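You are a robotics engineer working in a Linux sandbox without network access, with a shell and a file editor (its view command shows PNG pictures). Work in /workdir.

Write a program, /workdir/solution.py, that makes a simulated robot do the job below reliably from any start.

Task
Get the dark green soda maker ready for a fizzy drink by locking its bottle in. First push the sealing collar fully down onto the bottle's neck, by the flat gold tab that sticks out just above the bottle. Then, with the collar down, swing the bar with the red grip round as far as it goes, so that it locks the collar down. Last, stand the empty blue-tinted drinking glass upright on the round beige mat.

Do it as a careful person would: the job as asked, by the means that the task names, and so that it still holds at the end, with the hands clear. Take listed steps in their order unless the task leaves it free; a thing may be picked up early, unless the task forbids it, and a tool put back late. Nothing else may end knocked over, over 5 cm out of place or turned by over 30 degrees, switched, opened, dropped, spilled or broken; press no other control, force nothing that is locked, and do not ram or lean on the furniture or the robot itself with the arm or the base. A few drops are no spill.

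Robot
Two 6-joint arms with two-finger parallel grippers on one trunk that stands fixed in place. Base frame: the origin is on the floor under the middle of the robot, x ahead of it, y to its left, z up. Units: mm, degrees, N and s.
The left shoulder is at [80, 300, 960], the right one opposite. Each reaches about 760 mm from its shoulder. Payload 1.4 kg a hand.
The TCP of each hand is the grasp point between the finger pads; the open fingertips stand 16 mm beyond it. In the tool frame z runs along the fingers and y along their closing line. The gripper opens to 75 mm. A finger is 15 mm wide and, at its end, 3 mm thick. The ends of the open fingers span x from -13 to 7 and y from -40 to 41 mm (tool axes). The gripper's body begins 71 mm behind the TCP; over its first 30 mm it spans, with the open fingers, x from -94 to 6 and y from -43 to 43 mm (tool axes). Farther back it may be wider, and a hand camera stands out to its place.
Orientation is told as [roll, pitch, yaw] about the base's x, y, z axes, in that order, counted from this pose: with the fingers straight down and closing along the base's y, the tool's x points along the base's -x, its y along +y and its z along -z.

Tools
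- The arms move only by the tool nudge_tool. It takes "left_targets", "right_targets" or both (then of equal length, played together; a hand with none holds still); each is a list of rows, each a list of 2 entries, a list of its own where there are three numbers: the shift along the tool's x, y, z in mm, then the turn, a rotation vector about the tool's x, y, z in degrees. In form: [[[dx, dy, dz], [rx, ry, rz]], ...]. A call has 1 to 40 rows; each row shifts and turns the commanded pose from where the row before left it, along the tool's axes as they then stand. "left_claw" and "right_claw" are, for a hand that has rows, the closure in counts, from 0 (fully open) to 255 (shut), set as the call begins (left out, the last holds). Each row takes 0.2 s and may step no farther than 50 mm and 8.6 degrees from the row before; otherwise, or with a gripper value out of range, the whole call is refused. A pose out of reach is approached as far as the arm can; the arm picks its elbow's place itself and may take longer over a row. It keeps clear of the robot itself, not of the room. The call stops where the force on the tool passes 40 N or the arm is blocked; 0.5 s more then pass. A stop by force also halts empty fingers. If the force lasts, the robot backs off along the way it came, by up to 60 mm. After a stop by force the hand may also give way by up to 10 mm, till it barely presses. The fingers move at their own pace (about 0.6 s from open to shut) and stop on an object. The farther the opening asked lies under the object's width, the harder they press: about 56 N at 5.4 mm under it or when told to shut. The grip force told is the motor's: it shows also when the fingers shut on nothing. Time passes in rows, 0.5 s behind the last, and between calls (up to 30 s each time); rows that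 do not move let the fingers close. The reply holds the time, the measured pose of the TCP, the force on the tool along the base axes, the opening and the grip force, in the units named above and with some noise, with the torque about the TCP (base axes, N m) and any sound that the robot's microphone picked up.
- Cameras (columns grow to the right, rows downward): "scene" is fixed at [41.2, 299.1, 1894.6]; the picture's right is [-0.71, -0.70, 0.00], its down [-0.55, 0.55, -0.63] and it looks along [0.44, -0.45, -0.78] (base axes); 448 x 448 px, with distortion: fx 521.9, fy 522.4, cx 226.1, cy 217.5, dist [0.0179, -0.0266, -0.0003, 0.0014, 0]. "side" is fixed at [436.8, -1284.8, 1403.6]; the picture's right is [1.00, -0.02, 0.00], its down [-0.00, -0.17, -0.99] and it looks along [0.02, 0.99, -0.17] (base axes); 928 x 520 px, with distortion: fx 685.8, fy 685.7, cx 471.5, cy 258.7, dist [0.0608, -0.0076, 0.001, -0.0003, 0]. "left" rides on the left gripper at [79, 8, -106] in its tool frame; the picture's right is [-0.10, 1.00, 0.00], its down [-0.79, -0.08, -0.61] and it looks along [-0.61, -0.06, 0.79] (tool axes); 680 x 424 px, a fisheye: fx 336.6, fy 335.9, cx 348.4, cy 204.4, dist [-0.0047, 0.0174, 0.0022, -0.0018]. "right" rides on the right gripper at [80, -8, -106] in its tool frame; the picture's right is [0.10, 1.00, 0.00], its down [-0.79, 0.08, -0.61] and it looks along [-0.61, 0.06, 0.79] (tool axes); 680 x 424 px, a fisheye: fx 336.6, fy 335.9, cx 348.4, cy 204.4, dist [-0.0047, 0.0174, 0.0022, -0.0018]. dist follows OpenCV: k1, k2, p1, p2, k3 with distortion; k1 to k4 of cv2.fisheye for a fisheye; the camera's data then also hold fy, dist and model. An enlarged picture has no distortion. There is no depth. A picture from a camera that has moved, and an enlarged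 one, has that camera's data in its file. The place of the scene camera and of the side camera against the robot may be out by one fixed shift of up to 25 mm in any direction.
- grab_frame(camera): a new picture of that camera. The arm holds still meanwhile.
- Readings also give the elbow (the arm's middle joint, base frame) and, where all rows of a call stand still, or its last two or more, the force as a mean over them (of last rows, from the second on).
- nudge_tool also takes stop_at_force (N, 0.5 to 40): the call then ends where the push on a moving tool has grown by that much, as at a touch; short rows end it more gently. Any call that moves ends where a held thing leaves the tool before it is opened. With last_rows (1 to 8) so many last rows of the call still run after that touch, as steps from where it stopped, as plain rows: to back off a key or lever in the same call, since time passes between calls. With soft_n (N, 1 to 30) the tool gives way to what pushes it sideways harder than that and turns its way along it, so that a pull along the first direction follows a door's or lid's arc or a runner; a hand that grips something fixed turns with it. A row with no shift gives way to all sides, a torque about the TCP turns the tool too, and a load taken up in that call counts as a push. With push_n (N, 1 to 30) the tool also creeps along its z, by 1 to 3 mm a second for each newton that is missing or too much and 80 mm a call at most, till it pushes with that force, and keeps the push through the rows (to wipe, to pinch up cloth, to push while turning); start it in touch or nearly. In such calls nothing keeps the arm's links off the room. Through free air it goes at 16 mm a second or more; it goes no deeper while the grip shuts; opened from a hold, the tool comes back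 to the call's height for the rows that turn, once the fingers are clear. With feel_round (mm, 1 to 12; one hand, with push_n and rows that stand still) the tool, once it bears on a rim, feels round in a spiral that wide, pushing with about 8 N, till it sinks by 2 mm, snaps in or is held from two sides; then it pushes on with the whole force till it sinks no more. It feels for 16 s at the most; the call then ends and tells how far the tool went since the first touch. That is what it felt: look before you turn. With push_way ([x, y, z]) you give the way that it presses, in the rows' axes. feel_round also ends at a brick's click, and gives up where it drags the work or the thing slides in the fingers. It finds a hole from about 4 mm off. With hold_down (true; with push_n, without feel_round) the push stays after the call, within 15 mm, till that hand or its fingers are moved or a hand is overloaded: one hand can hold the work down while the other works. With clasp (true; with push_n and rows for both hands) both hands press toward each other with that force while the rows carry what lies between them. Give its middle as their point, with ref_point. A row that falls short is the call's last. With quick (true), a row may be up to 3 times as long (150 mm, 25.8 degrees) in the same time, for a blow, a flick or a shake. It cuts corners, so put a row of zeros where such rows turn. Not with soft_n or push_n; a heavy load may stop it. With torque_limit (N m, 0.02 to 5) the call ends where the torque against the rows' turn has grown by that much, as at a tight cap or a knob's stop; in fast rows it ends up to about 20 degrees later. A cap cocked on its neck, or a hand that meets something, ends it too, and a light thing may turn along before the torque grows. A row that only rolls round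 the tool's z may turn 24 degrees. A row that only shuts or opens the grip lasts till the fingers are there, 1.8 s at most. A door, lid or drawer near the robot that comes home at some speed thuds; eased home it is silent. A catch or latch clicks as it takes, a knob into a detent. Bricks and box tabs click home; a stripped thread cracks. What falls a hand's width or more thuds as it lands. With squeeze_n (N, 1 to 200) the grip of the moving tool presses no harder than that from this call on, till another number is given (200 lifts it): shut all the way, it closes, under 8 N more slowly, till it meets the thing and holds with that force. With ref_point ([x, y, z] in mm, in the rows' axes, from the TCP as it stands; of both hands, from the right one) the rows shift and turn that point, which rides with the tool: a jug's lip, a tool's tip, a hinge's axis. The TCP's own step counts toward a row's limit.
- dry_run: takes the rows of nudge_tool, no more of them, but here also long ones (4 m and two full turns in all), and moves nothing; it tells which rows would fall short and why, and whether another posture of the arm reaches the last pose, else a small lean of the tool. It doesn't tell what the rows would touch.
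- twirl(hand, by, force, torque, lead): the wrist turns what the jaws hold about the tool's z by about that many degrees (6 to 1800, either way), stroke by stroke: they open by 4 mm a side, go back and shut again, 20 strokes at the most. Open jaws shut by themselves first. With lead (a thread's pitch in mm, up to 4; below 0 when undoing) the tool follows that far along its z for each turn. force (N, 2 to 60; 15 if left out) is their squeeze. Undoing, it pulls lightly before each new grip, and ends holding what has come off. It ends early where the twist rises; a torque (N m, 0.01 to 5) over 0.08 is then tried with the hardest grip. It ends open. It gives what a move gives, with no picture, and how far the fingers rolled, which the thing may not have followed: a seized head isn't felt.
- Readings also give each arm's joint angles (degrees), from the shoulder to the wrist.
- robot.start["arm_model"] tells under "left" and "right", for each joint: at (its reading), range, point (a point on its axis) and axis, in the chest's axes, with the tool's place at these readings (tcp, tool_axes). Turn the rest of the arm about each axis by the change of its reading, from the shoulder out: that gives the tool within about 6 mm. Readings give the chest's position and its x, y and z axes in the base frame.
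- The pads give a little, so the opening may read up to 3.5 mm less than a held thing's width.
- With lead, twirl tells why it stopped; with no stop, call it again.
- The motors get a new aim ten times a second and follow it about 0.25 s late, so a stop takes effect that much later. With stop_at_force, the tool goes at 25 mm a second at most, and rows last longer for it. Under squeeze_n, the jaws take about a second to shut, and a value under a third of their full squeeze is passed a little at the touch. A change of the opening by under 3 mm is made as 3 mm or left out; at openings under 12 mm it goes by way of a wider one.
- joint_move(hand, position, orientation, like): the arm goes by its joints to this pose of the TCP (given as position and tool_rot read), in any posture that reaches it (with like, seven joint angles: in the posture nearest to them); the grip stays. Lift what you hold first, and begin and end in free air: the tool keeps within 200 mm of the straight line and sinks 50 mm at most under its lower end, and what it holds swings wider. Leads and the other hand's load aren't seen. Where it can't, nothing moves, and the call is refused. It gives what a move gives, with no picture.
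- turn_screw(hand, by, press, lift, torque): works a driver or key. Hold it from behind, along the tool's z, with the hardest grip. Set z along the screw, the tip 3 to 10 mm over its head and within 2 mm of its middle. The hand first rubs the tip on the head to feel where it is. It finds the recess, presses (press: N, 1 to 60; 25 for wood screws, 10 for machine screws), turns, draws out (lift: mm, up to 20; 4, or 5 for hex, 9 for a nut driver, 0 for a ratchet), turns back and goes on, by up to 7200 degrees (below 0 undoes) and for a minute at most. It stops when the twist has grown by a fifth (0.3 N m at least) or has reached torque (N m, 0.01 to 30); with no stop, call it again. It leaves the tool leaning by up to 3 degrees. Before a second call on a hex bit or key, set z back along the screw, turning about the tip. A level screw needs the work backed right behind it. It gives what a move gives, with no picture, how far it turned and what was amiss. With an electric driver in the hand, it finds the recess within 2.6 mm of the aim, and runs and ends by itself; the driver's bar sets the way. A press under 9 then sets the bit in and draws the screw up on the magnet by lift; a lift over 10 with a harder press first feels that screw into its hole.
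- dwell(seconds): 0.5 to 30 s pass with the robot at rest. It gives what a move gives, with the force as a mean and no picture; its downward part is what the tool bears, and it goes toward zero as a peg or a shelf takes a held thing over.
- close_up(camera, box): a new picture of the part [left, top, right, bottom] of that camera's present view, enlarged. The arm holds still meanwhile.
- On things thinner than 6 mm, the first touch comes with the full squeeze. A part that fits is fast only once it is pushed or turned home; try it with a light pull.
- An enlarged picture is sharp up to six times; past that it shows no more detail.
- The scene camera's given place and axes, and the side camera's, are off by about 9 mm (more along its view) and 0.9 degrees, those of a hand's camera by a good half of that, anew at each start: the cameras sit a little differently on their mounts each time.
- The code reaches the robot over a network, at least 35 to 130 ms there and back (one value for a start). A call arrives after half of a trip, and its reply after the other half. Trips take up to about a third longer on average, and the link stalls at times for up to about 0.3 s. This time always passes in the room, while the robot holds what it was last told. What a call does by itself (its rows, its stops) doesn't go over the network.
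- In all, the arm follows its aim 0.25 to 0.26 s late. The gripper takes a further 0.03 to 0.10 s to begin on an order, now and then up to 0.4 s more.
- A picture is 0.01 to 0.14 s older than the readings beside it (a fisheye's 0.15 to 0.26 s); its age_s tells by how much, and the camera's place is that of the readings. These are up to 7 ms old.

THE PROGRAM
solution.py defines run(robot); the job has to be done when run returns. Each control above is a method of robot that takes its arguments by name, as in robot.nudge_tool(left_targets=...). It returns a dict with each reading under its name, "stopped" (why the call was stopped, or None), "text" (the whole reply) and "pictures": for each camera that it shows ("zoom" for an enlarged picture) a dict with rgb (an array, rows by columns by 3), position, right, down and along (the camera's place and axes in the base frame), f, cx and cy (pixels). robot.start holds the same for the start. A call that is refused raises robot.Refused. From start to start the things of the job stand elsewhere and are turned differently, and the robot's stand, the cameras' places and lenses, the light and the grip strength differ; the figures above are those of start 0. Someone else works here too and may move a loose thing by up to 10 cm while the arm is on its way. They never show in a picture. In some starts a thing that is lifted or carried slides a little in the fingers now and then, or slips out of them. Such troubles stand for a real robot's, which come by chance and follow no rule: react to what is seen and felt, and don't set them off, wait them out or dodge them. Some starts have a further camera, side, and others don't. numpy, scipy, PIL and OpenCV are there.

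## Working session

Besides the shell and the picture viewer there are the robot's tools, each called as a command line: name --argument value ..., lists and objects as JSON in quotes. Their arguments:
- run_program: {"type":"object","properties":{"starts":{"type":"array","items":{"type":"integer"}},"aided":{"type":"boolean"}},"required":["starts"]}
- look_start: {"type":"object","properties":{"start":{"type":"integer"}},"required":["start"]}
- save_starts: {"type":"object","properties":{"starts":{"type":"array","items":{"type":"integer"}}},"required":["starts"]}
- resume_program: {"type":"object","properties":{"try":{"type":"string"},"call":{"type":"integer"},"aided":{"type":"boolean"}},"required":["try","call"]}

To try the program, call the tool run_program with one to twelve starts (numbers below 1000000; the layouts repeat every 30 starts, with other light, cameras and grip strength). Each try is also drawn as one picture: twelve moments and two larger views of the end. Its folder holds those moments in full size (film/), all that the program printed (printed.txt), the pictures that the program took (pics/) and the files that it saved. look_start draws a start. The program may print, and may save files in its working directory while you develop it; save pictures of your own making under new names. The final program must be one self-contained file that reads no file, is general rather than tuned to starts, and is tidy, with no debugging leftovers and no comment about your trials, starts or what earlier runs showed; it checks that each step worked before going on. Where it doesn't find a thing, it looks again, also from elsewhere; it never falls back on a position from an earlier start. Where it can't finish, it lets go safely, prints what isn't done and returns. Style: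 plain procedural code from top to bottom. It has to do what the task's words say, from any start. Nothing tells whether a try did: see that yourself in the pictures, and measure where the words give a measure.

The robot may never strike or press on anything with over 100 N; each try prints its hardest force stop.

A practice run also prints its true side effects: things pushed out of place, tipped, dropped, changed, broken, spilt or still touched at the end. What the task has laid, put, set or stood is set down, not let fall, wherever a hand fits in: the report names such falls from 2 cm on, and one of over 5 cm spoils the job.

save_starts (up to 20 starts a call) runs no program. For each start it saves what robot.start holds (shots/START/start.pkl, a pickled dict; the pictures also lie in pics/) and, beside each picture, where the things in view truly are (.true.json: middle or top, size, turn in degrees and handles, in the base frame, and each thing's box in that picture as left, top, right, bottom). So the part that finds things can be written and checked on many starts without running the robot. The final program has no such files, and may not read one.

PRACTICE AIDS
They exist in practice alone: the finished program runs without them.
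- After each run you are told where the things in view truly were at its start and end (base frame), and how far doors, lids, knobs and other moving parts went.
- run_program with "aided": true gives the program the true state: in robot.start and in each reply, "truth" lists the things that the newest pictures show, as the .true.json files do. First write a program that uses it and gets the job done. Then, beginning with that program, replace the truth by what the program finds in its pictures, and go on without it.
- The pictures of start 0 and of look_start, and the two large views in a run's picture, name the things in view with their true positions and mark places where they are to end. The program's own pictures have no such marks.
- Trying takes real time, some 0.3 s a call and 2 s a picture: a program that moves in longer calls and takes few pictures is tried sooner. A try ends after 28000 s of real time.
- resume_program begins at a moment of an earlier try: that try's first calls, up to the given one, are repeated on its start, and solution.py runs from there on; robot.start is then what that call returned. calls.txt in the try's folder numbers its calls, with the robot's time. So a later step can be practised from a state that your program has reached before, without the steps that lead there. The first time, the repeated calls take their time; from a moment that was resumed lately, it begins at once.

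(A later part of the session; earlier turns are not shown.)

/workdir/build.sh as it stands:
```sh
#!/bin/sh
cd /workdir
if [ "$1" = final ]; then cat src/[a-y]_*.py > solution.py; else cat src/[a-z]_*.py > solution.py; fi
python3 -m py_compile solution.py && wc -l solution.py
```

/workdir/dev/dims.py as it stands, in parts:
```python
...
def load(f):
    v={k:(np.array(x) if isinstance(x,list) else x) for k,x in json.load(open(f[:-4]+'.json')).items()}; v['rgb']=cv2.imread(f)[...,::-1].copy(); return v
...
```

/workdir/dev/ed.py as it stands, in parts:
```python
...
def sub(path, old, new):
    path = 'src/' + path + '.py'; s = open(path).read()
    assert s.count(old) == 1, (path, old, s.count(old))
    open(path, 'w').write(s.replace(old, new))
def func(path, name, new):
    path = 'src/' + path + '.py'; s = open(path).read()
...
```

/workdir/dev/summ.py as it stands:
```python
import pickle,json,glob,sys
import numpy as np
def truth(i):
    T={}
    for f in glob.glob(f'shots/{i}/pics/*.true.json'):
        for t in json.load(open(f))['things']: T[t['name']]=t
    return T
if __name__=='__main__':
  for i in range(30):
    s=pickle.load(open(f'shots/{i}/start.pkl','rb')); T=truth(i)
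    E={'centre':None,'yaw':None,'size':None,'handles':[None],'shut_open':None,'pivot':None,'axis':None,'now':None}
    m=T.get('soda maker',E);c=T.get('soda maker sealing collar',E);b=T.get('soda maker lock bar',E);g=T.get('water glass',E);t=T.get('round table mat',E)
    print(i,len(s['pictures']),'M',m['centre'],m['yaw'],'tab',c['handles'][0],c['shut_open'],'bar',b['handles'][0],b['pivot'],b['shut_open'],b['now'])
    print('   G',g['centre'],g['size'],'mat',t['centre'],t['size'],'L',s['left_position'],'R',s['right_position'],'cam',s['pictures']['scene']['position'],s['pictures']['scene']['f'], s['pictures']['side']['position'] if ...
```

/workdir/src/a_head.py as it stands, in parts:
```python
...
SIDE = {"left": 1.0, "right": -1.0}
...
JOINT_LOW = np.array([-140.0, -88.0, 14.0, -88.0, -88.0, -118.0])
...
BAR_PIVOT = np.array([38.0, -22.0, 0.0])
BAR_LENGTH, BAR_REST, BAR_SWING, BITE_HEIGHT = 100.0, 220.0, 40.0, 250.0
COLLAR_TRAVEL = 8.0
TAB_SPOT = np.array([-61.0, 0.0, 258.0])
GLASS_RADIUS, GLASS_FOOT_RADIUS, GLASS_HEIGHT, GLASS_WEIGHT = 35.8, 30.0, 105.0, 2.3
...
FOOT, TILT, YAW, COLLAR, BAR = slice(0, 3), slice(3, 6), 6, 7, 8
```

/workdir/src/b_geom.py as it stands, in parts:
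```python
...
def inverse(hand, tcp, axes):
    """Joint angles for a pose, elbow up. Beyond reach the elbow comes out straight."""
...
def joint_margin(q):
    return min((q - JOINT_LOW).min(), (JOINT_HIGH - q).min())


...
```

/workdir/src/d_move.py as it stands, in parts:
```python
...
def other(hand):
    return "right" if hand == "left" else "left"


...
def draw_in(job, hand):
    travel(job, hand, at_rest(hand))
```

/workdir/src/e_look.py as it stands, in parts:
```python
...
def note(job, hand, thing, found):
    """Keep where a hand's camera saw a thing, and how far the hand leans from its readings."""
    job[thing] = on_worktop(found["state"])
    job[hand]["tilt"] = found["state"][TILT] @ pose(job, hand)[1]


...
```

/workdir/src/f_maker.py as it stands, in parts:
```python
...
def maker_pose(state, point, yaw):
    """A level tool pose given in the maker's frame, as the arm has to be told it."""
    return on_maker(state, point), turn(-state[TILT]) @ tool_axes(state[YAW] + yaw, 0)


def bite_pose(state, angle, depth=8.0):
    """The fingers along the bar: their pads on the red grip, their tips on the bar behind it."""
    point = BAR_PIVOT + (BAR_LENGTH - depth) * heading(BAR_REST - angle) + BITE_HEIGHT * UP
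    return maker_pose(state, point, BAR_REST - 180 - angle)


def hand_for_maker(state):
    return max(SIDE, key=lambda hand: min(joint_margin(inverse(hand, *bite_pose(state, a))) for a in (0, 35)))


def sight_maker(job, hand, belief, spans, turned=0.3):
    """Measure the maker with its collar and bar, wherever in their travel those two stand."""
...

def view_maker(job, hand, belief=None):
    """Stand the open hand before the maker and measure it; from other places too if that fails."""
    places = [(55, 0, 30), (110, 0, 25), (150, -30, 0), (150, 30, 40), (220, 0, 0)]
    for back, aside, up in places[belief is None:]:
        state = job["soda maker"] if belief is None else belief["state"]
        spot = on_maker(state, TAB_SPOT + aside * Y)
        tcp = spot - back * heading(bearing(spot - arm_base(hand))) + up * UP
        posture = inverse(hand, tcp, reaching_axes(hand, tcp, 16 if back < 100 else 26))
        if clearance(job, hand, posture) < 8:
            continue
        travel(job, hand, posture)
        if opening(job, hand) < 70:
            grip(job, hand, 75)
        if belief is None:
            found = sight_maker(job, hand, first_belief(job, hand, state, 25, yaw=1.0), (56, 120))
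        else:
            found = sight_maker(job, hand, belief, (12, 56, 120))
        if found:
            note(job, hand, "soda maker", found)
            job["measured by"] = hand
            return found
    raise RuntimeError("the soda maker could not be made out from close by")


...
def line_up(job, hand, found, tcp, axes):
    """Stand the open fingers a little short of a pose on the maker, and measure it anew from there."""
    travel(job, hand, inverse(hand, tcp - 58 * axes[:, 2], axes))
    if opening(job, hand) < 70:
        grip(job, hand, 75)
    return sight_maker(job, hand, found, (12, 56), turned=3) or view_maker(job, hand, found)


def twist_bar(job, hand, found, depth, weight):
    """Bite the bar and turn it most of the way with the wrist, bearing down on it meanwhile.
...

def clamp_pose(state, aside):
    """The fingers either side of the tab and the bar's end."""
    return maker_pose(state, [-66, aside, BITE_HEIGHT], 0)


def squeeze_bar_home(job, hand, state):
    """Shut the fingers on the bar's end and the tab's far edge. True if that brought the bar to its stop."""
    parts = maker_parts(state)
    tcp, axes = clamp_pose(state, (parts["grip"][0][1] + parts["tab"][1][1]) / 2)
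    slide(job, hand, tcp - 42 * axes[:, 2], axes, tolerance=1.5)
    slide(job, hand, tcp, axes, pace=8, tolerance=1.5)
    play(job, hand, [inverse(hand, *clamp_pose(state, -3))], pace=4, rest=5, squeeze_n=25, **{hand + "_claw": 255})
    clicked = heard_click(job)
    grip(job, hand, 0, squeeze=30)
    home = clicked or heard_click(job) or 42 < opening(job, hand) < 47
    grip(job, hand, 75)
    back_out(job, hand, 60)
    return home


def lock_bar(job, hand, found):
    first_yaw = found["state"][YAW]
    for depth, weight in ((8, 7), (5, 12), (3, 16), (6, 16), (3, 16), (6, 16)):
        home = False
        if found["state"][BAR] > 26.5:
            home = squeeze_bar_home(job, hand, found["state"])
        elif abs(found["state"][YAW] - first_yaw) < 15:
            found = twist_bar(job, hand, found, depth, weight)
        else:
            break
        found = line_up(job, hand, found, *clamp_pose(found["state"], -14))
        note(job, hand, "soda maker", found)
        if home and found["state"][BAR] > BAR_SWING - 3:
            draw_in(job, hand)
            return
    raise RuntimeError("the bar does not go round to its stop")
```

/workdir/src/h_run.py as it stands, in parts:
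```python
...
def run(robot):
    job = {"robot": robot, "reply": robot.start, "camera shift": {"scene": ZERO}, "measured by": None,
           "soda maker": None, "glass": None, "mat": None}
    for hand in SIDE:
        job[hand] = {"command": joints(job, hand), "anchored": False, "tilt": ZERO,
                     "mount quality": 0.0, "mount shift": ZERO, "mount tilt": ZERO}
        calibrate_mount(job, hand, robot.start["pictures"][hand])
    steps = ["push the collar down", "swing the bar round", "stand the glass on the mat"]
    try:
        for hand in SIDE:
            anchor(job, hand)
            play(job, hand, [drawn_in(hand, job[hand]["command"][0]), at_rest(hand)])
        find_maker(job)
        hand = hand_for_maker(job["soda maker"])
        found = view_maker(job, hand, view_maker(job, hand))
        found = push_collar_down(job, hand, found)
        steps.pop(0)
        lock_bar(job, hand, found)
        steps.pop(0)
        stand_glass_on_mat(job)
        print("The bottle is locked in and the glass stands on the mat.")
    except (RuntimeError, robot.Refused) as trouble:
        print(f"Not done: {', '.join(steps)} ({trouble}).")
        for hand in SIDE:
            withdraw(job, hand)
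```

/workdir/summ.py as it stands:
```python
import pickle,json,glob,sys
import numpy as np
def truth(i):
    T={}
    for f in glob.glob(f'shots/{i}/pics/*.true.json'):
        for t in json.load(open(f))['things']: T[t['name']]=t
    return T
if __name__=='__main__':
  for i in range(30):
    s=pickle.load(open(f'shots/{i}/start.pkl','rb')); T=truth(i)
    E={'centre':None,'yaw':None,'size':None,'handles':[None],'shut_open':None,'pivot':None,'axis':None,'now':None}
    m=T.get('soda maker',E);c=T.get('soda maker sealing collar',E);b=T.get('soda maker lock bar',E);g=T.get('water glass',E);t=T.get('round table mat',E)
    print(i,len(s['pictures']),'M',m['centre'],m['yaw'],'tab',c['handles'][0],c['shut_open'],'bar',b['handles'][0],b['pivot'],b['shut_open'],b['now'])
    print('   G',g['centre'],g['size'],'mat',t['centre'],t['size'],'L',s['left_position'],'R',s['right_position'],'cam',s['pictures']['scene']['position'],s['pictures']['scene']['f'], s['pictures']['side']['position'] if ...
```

View /workdir/pics/m.png

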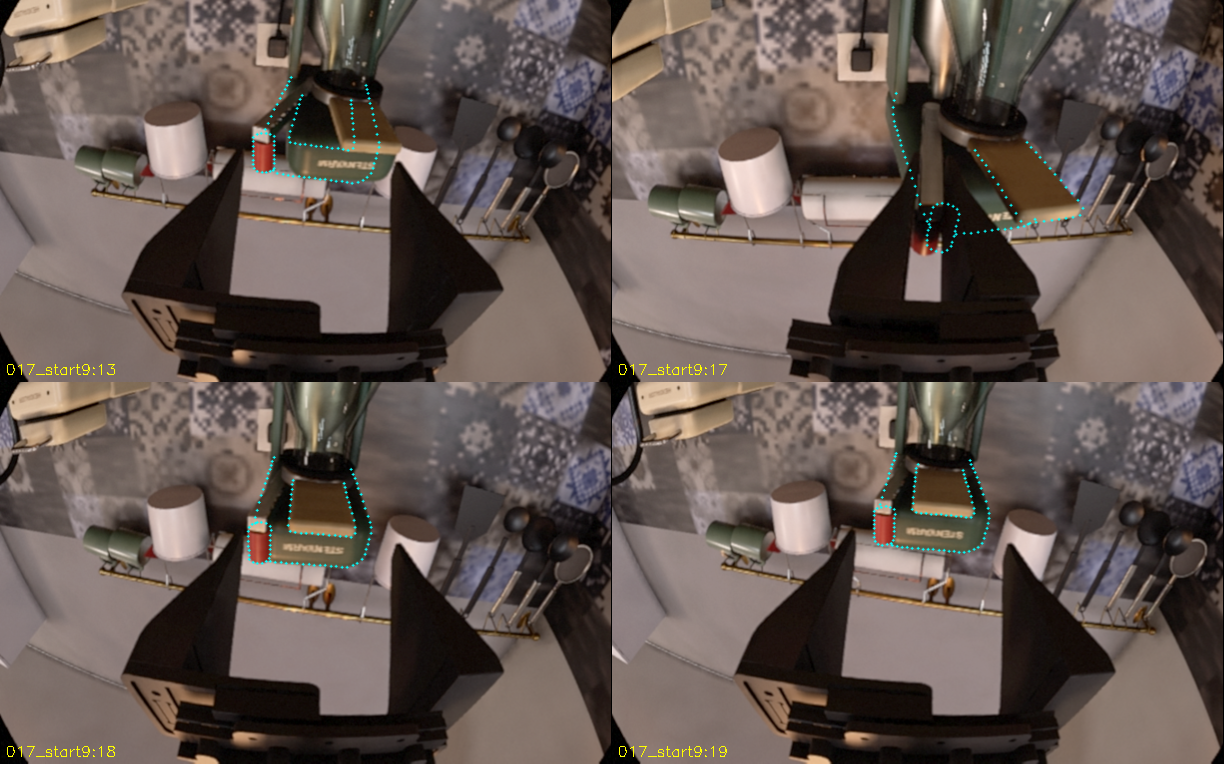

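```bash
cd /workdir && grep -n " mv" runs/017_start9/log.txt | awk -F' ' '$3>110 && $3<160' | cut -c1-260 | sed 's/col 8.0//' | head -30; sed -n '60,75p' runs/017_start9/calls.txt | cut -c1-300
```

```text
116: mv 112.0 lock_bar/line_up/travel r [ 517.1  123.2 1178.7] dq [ 0.1 -1.3  3.  -2.8 -0.2 -0.3] F [-3 -4 -2] w 24.0   bar 31.5 piv [666.0, 88.0] yaw -8.0 
117: mv 113.6 lock_bar/line_up/grip r [ 517.4  123.6 1183.3] dq [ 0.1 -1.8  4.4 -2.6 -0.3 -0.3] F [-3 -3 -1] w 74.9   bar 31.5 piv [666.0, 88.0] yaw -8.0 
122: mv 115.2 r/squeeze_bar_home/slide r [ 520.   119.6 1182.6] dq [-0.4  1.4 -2.8  1.5 -0.3  0.3] F [-1 -1 -1] w 74.9   bar 31.5 piv [666.0, 88.0] yaw -8.0 
123: mv 116.1 ze_bar_home/slide/settle r [ 525.2  116.6 1169.5] dq [-0.2  1.6 -2.5  1.6 -0.1  0.1] F [0 1 1] w 74.9   bar 31.5 piv [666.0, 88.0] yaw -8.0 
124: mv 117.1 ze_bar_home/slide/settle r [ 526.2  118.8 1160. ] dq [-0.1  1.5 -3.5  1.8  0.   0.1] F [1 1 0] w 74.9   bar 31.5 piv [666.0, 88.0] yaw -8.0 
125: mv 118.0 ze_bar_home/slide/settle r [ 525.5  118.5 1161.9] dq [-0.1  1.8 -3.8  2.   0.1  0. ] F [-1 -3 -1] w 74.9   bar 31.5 piv [666.0, 88.0] yaw -8.0 
126: mv 120.0 r/squeeze_bar_home/slide r [ 554.3  100.  1170.7] dq [-0.3 -0.4  1.2 -0.3  0.5  0.1] F [-2 -2  1] w 74.9   bar 31.5 piv [666.0, 88.0] yaw -8.0 
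127: mv 121.0 ze_bar_home/slide/settle r [ 555.9   98.  1177.6] dq [-0.2 -0.3  1.2 -0.1  0.3  0.1] F [-2 -1  1] w 74.9   bar 31.5 piv [666.0, 88.0] yaw -8.0 
128: mv 123.6 ock_bar/squeeze_bar_home r [ 553.9  112.4 1162.4] dq [-0.1  1.  -2.3  1.1 -2.4 -0.3] F [-1 -1  0] w 35.8   bar 31.5 piv [665.0, 87.0] yaw -7.0 
129: mv 125.3 ar/squeeze_bar_home/grip r [ 553.7  112.6 1162.5] dq [-0.2 -0.1 -0.1 -0.  -2.3 -0.4] F [-1 -1  0] w 35.5   bar 31.5 piv [665.0, 87.0] yaw -7.0 
130: mv 126.7 ar/squeeze_bar_home/grip r [ 552.6  106.8 1165.1] dq [-0.2 -0.6  1.2 -0.6 -0.4 -0.4] F [-1 -1  1] w 74.6   bar 31.5 piv [665.0, 87.0] yaw -7.0 
131: mv 129.1 _bar_home/back_out/slide r [ 495.8  117.5 1158.6] dq [ 0.2 -0.6 -0.3  0.1 -0.5 -0.2] F [4 6 2] w 74.6   bar 31.5 piv [665.0, 87.0] yaw -7.0 
132: mv 130.7 lock_bar/line_up/travel r [ 502.6  117.6 1184. ] dq [-0.4  1.3 -2.5  1.3  0.1  0.2] F [-3 -5 -1] w 74.6   bar 31.5 piv [665.0, 87.0] yaw -7.0 
137: mv 132.7 r/squeeze_bar_home/slide r [ 523.6  113.7 1184.8] dq [-0.3  2.9 -5.6  3.7  0.3  0.4] F [-3 -2 -1] w 74.6   bar 31.5 piv [665.0, 87.0] yaw -7.0 
138: mv 134.6 r/squeeze_bar_home/slide r [ 556.6   98.6 1167.1] dq [-0.4  2.2 -4.7  2.9  0.5  0.5] F [-3 -2 -1] w 74.6   bar 31.5 piv [665.0, 87.0] yaw -7.0 
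139: mv 135.6 ze_bar_home/slide/settle r [ 561.2  100.3 1150.1] dq [-0.4  1.5 -2.5  1.4  0.3 -0. ] F [-2 -1  0] w 74.6   bar 31.5 piv [665.0, 87.0] yaw -7.0 
140: mv 136.6 ze_bar_home/slide/settle r [ 561.   100.  1150.9] dq [-0.4  1.1 -1.4  0.7  0.1 -0.2] F [-2 -1  1] w 74.6   bar 31.5 piv [665.0, 87.0] yaw -7.0 
141: mv 137.6 ze_bar_home/slide/settle r [ 562.1   98.7 1157.4] dq [-0.3  0.7 -0.8  1.  -0.  -0.3] F [-4 -3  1] w 74.6   bar 31.5 piv [665.0, 87.0] yaw -7.0 
142: mv 139.9 ock_bar/squeeze_bar_home r [ 556.3  110.3 1159.1] dq [-0.2 -0.9  1.2 -1.  -2.  -0.3] F [-1 -2  1] w 35.5   bar 31.5 piv [664.0, 85.0] yaw -6.0 
143: mv 141.7 ar/squeeze_bar_home/grip r [ 557.5  108.9 1159.6] dq [-0.  -0.  -0.4 -0.1 -2.1 -0.3] F [1 0 1] w 35.5   bar 31.5 piv [664.0, 85.0] yaw -6.0 
144: mv 143.1 ar/squeeze_bar_home/grip r [ 558.7  107.  1149.5] dq [-0.1 -1.8  1.2 -1.1 -0.5 -0.2] F [ 1  2 -2] w 74.9   bar 31.5 piv [664.0, 85.0] yaw -6.0 
145: mv 145.4 _bar_home/back_out/slide r [ 502.2  115.9 1141.9] dq [ 0.2 -0.7 -0.3 -0.2 -0.3  0.2] F [4 7 2] w 74.9   bar 31.5 piv [664.0, 85.0] yaw -6.0 
146: mv 147.0 lock_bar/line_up/travel r [ 506.4  113.3 1185.3] dq [-0.2  1.5 -2.3  0.7 -0.  -0.4] F [0 1 1] w 74.9   bar 31.5 piv [664.0, 85.0] yaw -6.0 
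151: mv 148.6 r/squeeze_bar_home/slide r [ 520.8  107.9 1184.3] dq [-0.3  0.7 -1.2  0.8  0.6  0. ] F [0 2 1] w 74.9   bar 31.5 piv [664.0, 85.0] yaw -6.0 
152: mv 149.6 ze_bar_home/slide/settle r [ 523.6  107.8 1184.4] dq [-0.3  1.1 -1.9  1.5  0.4  0.1] F [-4 -4 -2] w 74.9   bar 31.5 piv [664.0, 85.0] yaw -6.0 
153: mv 151.8 r/squeeze_bar_home/slide r [ 557.9   98.4 1174.7] dq [-0.4  1.2 -1.7  1.5  0.5  0.4] F [-1 -1  0] w 74.9   bar 31.5 piv [664.0, 85.0] yaw -6.0 
154: mv 152.7 ze_bar_home/slide/settle r [ 562.9   98.9 1156.1] dq [-0.3  1.7 -3.   1.9  0.4  0.1] F [-3 -3  0] w 74.9   bar 31.5 piv [664.0, 85.0] yaw -6.0 
155: mv 153.7 ze_bar_home/slide/settle r [ 564.4  100.7 1149.5] dq [-0.2 -0.4  1.2  0.   0.4 -0.1] F [-3 -1  0] w 74.9   bar 31.5 piv [664.0, 85.0] yaw -6.0 
156: mv 154.7 ze_bar_home/slide/settle r [ 562.2   98.2 1167.4] dq [-0.1 -0.5  1.2 -0.4  0.1 -0.2] F [-2 -1  1] w 74.9   bar 31.5 piv [664.0, 85.0] yaw -6.0 
157: mv 156.8 ock_bar/squeeze_bar_home r [ 560.   104.4 1163.6] dq [ 0.2 -0.7  1.2 -1.2 -1.3 -0.4] F [1 0 0] w 45.1   bar 40.0 piv [664.0, 84.0] yaw -5.0 ['heard: click']
60 94.3 s grab_frame
61 95.9 s nudge_tool
62 95.9 s grab_frame
63 97.5 s nudge_tool
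64 97.5 s grab_frame
65 99.3 s nudge_tool
66 101.1 s nudge_tool
67 102.4 s nudge_tool
68 104.8 s nudge_tool
69 112.0 s nudge_tool
70 113.6 s nudge_tool
71 113.6 s grab_frame
72 115.2 s nudge_tool
73 116.1 s nudge_tool
74 117.1 s nudge_tool
75 118.0 s nudge_tool
```

```bash
cd /workdir && cat dev/lib.py | head -40; sed -n 1,30p dev/t10.py; cat > dev/t11.py <<'E'
import sys; sys.path.insert(0,'/workdir/dev')
from lib import *
import json
seen={}
for s in range(30):
    T={t['name']:t for t in json.load(open(glob.glob(f'shots/{s}/pics/*scene*.true.json')[0]))} if isinstance(json.load(open(glob.glob(f'shots/{s}/pics/*scene*.true.json')[0])),list) else None
    if T is None:
        J=json.load(open(glob.glob(f'shots/{s}/pics/*scene*.true.json')[0])); T={t['name']:t for t in J[[k for k in J if isinstance(J[k],list)][0]]}
    p=np.array(T['soda maker lock bar']['pivot'][:2])-[38,-22]
    seen.setdefault(tuple(p),[]).append(s)
for p in sorted(seen):
    st=np.r_[p,935,np.zeros(6)]; o=''
    for h in SIDE:
        qs=[inverse(h,*bite_pose(st,0)),inverse(h,*bite_pose(st,35)),inverse(h,*clamp_pose(st,-8))]
        o+=' | '+h[0]+' '+' '.join('(%d,%d,%d)'%(q[2]-13.76,q[3],q[4]) for q in qs)
    print(p,seen[p],hand_for_maker(st),o)
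E
python3 dev/t11.py
```

```text
import glob,pickle,json
exec(''.join(open(f).read() for f in sorted(glob.glob('/workdir/src/[a-y]_*.py'))))
from cam import tile
from summ import truth
np.set_printoptions(precision=1,suppress=True,linewidth=170)
def pose_of(reply, hand):
    return np.array(reply[hand + "_position"], float), Rotation.from_euler("xyz", reply[hand + "_tool_rot"], degrees=True).as_matrix() @ FINGERS_DOWN
def draw(im,view,outline,state,col=(0,255,255),k=1):
    v=tilted(view,state[TILT])
    for p in outline(state,v['position']):
        for a in project(v,p['points']): cv2.circle(im,tuple(np.round(a*k+(k-1)/2).astype(int).tolist()),1,col,-1)
    return im
def feet(T):
    o=np.array(T['soda maker sealing collar']['centre'])+[19,0,0]
    return {k:np.r_[a[:2],935.] for k,a in(('maker',o),('glass',T['water glass']['centre']),('mat',T['round table mat']['centre']))}
def standing_at(p): return np.r_[p[:2], WORKTOP, np.zeros(6)]
import sys,time; sys.path.insert(0,'/workdir/dev')
exec(open('dev/lib.py').read())
def mkjob(F):
    job={'soda maker':standing_at(F['maker'])+[0,0,0,0,0,0,0,8,40],'glass':standing_at(F['glass']),'mat':standing_at(F['mat']),'reply':{}}
    for h in SIDE:
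        job[h]={'tilt':ZERO}
        p,R,_=forward(h,drawn_in(h,10*SIDE[h])); job['reply'][h+'_position']=p; job['reply'][h+'_tool_rot']=Rotation.from_matrix(R@FINGERS_DOWN).as_euler('xyz',degrees=True)
    return job
def sim(job):
    o=[]
    for leg in range(4):
        hold=plan_hold(job,SIDE)
        if hold is None: return o+['NOHAND']
        h,dip=hold['hand'],hold['dip']; goal=job['mat'][FOOT]
        if best_skew(job,h,goal,dip) is None: goal=relay_spot(job,h,dip)
        if goal is None: return o+[(h[0],dip),'NOSPOT']
        s2=best_skew(job,h,goal,dip); hold['foot']=job['glass'][FOOT]+LIFT*UP
        st=lane(job,h,hold,goal+LIFT*UP,s2)
        gap=min(min(clearance(job,h,inverse(h,*hold_pose(job,h,f,dip,s)),False),maker_distance(job['soda maker'],f[None]-LIFT*UP).min()-GLASS_RADIUS) for f,s in st)
        o.append((h[0],dip,hold['skew'],s2,round(gap))); job['glass']=standing_at(goal)
        if length(goal-job['mat'][FOOT])<1: return o
    return o+['LOOP']
if __name__=='__main__':
    rng=np.random.default_rng(0)
    for i in range(30):
        F=feet(truth(i))
        if len(sys.argv)==1: print(i,*sim(mkjob(F))); continue
        for k in range(int(sys.argv[2])):
            G=dict(F); G[sys.argv[1]]=F[sys.argv[1]]+rng.uniform(50,100)*heading(rng.uniform(0,360)); job=mkjob(G); p=G[sys.argv[1]]
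            rad=75 if sys.argv[1]=='mat' else 36
(np.float64(580.0), np.float64(-50.0)) [18, 21, 22, 29] right  | l (0,187,83) (40,0,57) (57,-6,51) | r (84,-12,30) (84,-12,-29) (81,-12,-40)
(np.float64(580.0), np.float64(50.0)) [4, 6, 8, 12, 13, 17, 19, 28] right  | l (0,189,89) (69,-10,49) (79,-11,41) | r (77,-11,15) (67,-9,-40) (61,-7,-49)
(np.float64(580.0), np.float64(150.0)) [11] right  | l (41,-1,83) (86,-12,37) (92,-12,28) | r (62,-8,3) (35,1,-48) (17,9,-56)
(np.float64(630.0), np.float64(0.0)) [3, 16, 27] right  | l (0,12,89) (43,-1,49) (57,-6,42) | r (68,-9,24) (65,-9,-31) (61,-8,-40)
(np.float64(630.0), np.float64(100.0)) [0, 1, 9, 10, 15, 20, 23, 26] right  | l (0,15,83) (67,-9,39) (76,-11,31) | r (56,-6,12) (39,0,-40) (27,4,-49)
(np.float64(630.0), np.float64(200.0)) [2, 14] left  | l (38,0,75) (81,-12,27) (87,-12,17) | r (28,3,2) (0,15,-47) (0,14,-55)
(np.float64(680.0), np.float64(-150.0)) [7, 25] right  | l (0,183,85) (0,12,55) (0,14,49) | r (56,-6,44) (71,-10,-9) (72,-10,-20)
(np.float64(680.0), np.float64(350.0)) [5] left  | l (48,-3,56) (75,-11,4) (78,-11,-6) | r (0,11,-5) (0,9,-51) (0,8,-58)
(np.float64(680.0), np.float64(450.0)) [24] left  | l (56,-6,44) (71,-10,-9) (72,-10,-20) | r (0,9,-10) (0,6,-55) (0,6,-62)
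```

```bash
cd /workdir && for f in runs/01[0-7]*/log.txt; do echo $f $(grep "lock_bar/twist_bar [lr]" $f | sed -E 's/.*F \[ *([-0-9]+) +([-0-9]+) +([-0-9]+)\].* bar ([0-9.]+) .* yaw ([-0-9.]+).*/\4:\5/' | tr '\n' ' '); done; cat dev/ed.py
```

```text
runs/010_start18/log.txt
runs/010_start3/log.txt
runs/010_start5/log.txt
runs/010_start8/log.txt
runs/011_start3/log.txt
runs/011_start5/log.txt
runs/011_start8/log.txt
runs/012_start5/log.txt 0.0:0.0 0.8:-1.0 4.4:-1.0 8.7:-1.0 12.7:-1.0 16.7:-1.0 20.6:-1.0 24.4:-1.0 28.5:-1.0 28.6:-1.0
runs/012_start8/log.txt 0.1:0.0 1.8:0.0 6.0:0.0 10.2:0.0 14.0:0.0 18.0:0.0 22.1:0.0 26.2:0.0 30.3:0.0 30.4:0.0
runs/013_start0/log.txt mv 54.3 lock_bar/twist_bar r [ 579.8 17. 1210.4] dq [ 0. 2.6 2.5 9.2 -0.3 0.4] F [0 0 7] w 12.0 col 8.0 bar -0.0 piv [668.0, 78.0] yaw 0.0 3.6:0.0 9.3:0.0 14.4:0.0 20.0:0.0 25.4:0.0 31.3:0.0 31.3:0.0
runs/013_start25/log.txt 0.0:0.0 3.5:0.0 8.6:0.0 14.2:0.0 19.6:0.0 25.2:0.0 30.7:0.0 30.9:0.0
runs/013_start3/log.txt 0.0:0.0 2.4:0.0 8.6:0.0 14.1:0.0 19.4:0.0 24.8:0.0 30.1:0.0 30.2:0.0
runs/014_start1/log.txt mv 49.1 lock_bar/twist_bar r [ 592.8 19.1 1194. ] dq [-0. 2.8 2.6 8.7 -0.2 0.4] F [2 1 7] w 12.2 col 8.0 bar -0.0 piv [668.0, 78.0] yaw 0.0 2.4:0.0 8.9:0.0 14.0:0.0 19.8:0.0 25.3:0.0 31.4:0.0 31.4:0.0
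runs/014_start2/log.txt 0.0:0.0 3.8:0.0 9.4:0.0 14.4:0.0 20.3:0.0 25.7:0.0 30.8:0.0 30.8:0.0
runs/014_start25/log.txt 0.0:0.0 3.0:0.0 8.4:0.0 14.1:0.0 19.7:0.0 25.1:0.0 30.8:0.0 30.9:0.0
runs/014_start4/log.txt 0.0:0.0 3.6:0.0 9.3:0.0 14.5:0.0 19.7:0.0 25.1:0.0 30.6:0.0 30.6:0.0
runs/015_start1/log.txt mv 51.0 lock_bar/twist_bar r [ 592.4 19.4 1195.2] dq [-0. 2.8 2.7 8.8 -0.5 0.2] F [1 1 8] w 12.2 col 8.0 bar -0.0 piv [668.0, 78.0] yaw 0.0 2.6:0.0 8.8:0.0 14.1:0.0 19.8:0.0 26.1:0.0 31.5:0.0 31.5:0.0
runs/015_start2/log.txt
runs/015_start25/log.txt 0.0:0.0 2.7:0.0 8.4:0.0 14.0:0.0 19.4:0.0 24.9:0.0 30.7:0.0 30.7:0.0
runs/016_start11/log.txt 0.0:0.0 3.2:0.0 8.7:0.0 14.5:0.0 20.4:0.0 25.6:0.0 31.3:0.0 31.5:0.0
runs/016_start2/log.txt mv 51.9 lock_bar/twist_bar l [ 581.3 114.7 1191.7] dq [ 0. 2.4 1.6 4.5 -0.2 0.3] F [ 1 -1 7] w 12.3 col 8.0 bar -0.0 piv [668.0, 178.0] yaw 0.0 3.8:0.0 9.0:0.0 14.4:0.0 19.7:0.0 24.9:0.0 29.8:0.0 29.9:0.0
runs/016_start25/log.txt 0.0:0.0 2.9:0.0 8.5:0.0 13.6:0.0 19.0:0.0 24.7:0.0 30.4:0.0 30.4:0.0
runs/016_start7/log.txt 0.1:0.0 3.6:0.0 9.3:0.0 15.0:0.0 19.9:0.0 25.2:0.0 30.6:0.0 30.6:0.0
runs/017_start13/log.txt 0.1:0.0 2.8:0.0 9.1:0.0 14.4:0.0 20.0:0.0 25.6:0.0 31.2:0.0 31.2:0.0
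runs/017_start2/log.txt mv 52.7 lock_bar/twist_bar l [ 582. 115. 1191.5] dq [ 0. 2.3 1.6 4.8 -0.3 0.3] F [ 2 -2 9] w 12.3 col 8.0 bar -0.0 piv [668.0, 178.0] yaw 0.0 3.9:0.0 9.1:0.0 14.9:0.0 19.7:0.0 25.2:0.0 30.7:0.0 30.8:0.0
runs/017_start25/log.txt 0.0:0.0 3.7:0.0 9.2:0.0 14.7:0.0 19.7:0.0 25.1:0.0 31.1:0.0 31.1:0.0
runs/017_start6/log.txt 0.0:0.0 3.0:0.0 8.8:0.0 14.2:0.0 19.4:0.0 25.1:0.0 30.6:0.0 30.6:0.0
runs/017_start9/log.txt 0.1:0.0 3.2:0.0 9.6:0.0 14.8:0.0 16.6:-2.0 16.6:-6.0 16.6:-7.0 16.1:-7.0 20.3:-7.0 25.5:-7.0 31.3:-7.0 31.5:-7.0
import re
def sub(path, old, new):
    path = 'src/' + path + '.py'; s = open(path).read()
    assert s.count(old) == 1, (path, old, s.count(old))
    open(path, 'w').write(s.replace(old, new))
def func(path, name, new):
    path = 'src/' + path + '.py'; s = open(path).read()
    a = s.index('def %s(' % name); b = s.index('\n\n\n', a) + 3
    open(path, 'w').write(s[:a] + (new.strip('\n') + '\n\n\n' if new else '') + s[b:])
```

```bash
cd /workdir && cat > /tmp/e1.py <<'E'
exec(open('dev/ed.py').read())
func('f_maker','hand_for_maker','''
def clamp_pose(state, aside):
    """The fingers either side of the tab and the bar's end."""
    return maker_pose(state, [-66, aside, BITE_HEIGHT], 0)


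def hand_for_bar(state, at_work="left"):
    """The arm that does the next step on the bar farthest from its limits, or the one at work if it will do."""
    poses = [clamp_pose(state, -8)] if state[BAR] > BAR_IN_CLAMP else [bite_pose(state, a) for a in (state[BAR], 35)]

    def ease(hand):
        postures = [inverse(hand, *place) for place in poses]
        return min(min(joint_margin(q), (q[2] - JOINT_LOW[2]) / 3, 15) for q in postures)

    return max((at_work, other(at_work)), key=ease)
''')
s=open('src/f_maker.py').read()
a=s.rindex('def clamp_pose'); b=s.index('def squeeze_bar_home')
open('src/f_maker.py','w').write(s[:a]+s[b:])
func('f_maker','lock_bar','''
def lock_bar(job, hand, found):
    first_yaw = found["state"][YAW]
    for depth, weight in ((8, 10), (5, 13), (3, 16), (6, 16), (3, 16), (6, 16)):
        if hand_for_bar(found["state"], hand) != hand:
            draw_in(job, hand)
            hand = other(hand)
            found = view_maker(job, hand, view_maker(job, hand))
        home = False
        if found["state"][BAR] > BAR_IN_CLAMP:
            found = line_up(job, hand, found, *clamp_pose(found["state"], -14))
            home = squeeze_bar_home(job, hand, found["state"])
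        elif abs(found["state"][YAW] - first_yaw) < 15:
            found = twist_bar(job, hand, found, depth, weight)
        else:
            break
        found = view_maker(job, hand, found, turned=3)
        if home and found["state"][BAR] > BAR_SWING - 3:
            draw_in(job, hand)
            return
    raise RuntimeError("the bar does not go round to its stop")
''')
sub('f_maker','def view_maker(job, hand, belief=None):','def view_maker(job, hand, belief=None, turned=0.3):')
sub('f_maker','found = sight_maker(job, hand, belief, (12, 56, 120))','found = sight_maker(job, hand, belief, (12, 56, 120), turned)')
sub('h_run','hand_for_maker(job["soda maker"])','hand_for_bar(job["soda maker"])')
sub('a_head','BAR_LENGTH, BAR_REST, BAR_SWING, BITE_HEIGHT = 100.0, 220.0, 40.0, 250.0\n','''BAR_LENGTH, BAR_REST, BAR_SWING, BITE_HEIGHT = 100.0, 220.0, 40.0, 250.0
BAR_IN_CLAMP = 26.5  # from this angle on the open fingers span the tab and the bar's end
''')
E
python3 /tmp/e1.py && ./build.sh && tail -50 src/f_maker.py | head -5; sed -i 's/hand_for_maker(st)/hand_for_bar(st),hand_for_bar(st+np.eye(9)[8]*31,hand_for_bar(st))/' dev/t11.py; python3 dev/t11.py | cut -c1-100
```

```text
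1255 solution.py
            reached = BAR_REST - 180 - bearing(arm)
            found = dict(found, state=np.r_[found["state"][:BAR], reached])
            seen = reached < 29 and sight_maker(job, hand, found, (12,), turned=4)
            if seen:
                found = dict(seen, state=np.r_[seen["state"][:BAR], reached + seen["state"][YAW] - state[YAW]])
(np.float64(580.0), np.float64(-50.0)) [18, 21, 22, 29] right right  | l (0,187,83) (40,0,57) (57,-6
(np.float64(580.0), np.float64(50.0)) [4, 6, 8, 12, 13, 17, 19, 28] right right  | l (0,189,89) (69,
(np.float64(580.0), np.float64(150.0)) [11] right left  | l (41,-1,83) (86,-12,37) (92,-12,28) | r (
(np.float64(630.0), np.float64(0.0)) [3, 16, 27] right right  | l (0,12,89) (43,-1,49) (57,-6,42) | 
(np.float64(630.0), np.float64(100.0)) [0, 1, 9, 10, 15, 20, 23, 26] right left  | l (0,15,83) (67,-
(np.float64(630.0), np.float64(200.0)) [2, 14] left left  | l (38,0,75) (81,-12,27) (87,-12,17) | r 
(np.float64(680.0), np.float64(-150.0)) [7, 25] right right  | l (0,183,85) (0,12,55) (0,14,49) | r 
(np.float64(680.0), np.float64(350.0)) [5] left left  | l (48,-3,56) (75,-11,4) (78,-11,-6) | r (0,1
(np.float64(680.0), np.float64(450.0)) [24] left left  | l (56,-6,44) (71,-10,-9) (72,-10,-20) | r (
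```

```bash
cd /workdir && cat > /tmp/e2.py <<'E'
exec(open('dev/ed.py').read())
func('f_maker','lock_bar','''
def lock_bar(job, hand, found):
    first_yaw = found["state"][YAW]
    for depth, weight in ((8, 10), (5, 13), (3, 16), (6, 16), (3, 16), (6, 16)):
        if hand_for_bar(found["state"], hand) != hand:
            draw_in(job, hand)
            hand = other(hand)
            found = view_maker(job, hand, view_maker(job, hand))
        if found["state"][BAR] > BAR_IN_CLAMP:
            found = line_up(job, hand, found, *clamp_pose(found["state"], -14))
            home = squeeze_bar_home(job, hand, found["state"])
            found = line_up(job, hand, found, *clamp_pose(found["state"], -14))
            note(job, hand, "soda maker", found)
            if home and found["state"][BAR] > BAR_SWING - 3:
                draw_in(job, hand)
                return
        elif abs(found["state"][YAW] - first_yaw) < 15:
            found = view_maker(job, hand, twist_bar(job, hand, found, depth, weight), turned=3)
    raise RuntimeError("the bar does not go round to its stop")
''')
E
python3 /tmp/e2.py && ./build.sh
```

```text
1253 solution.py
```

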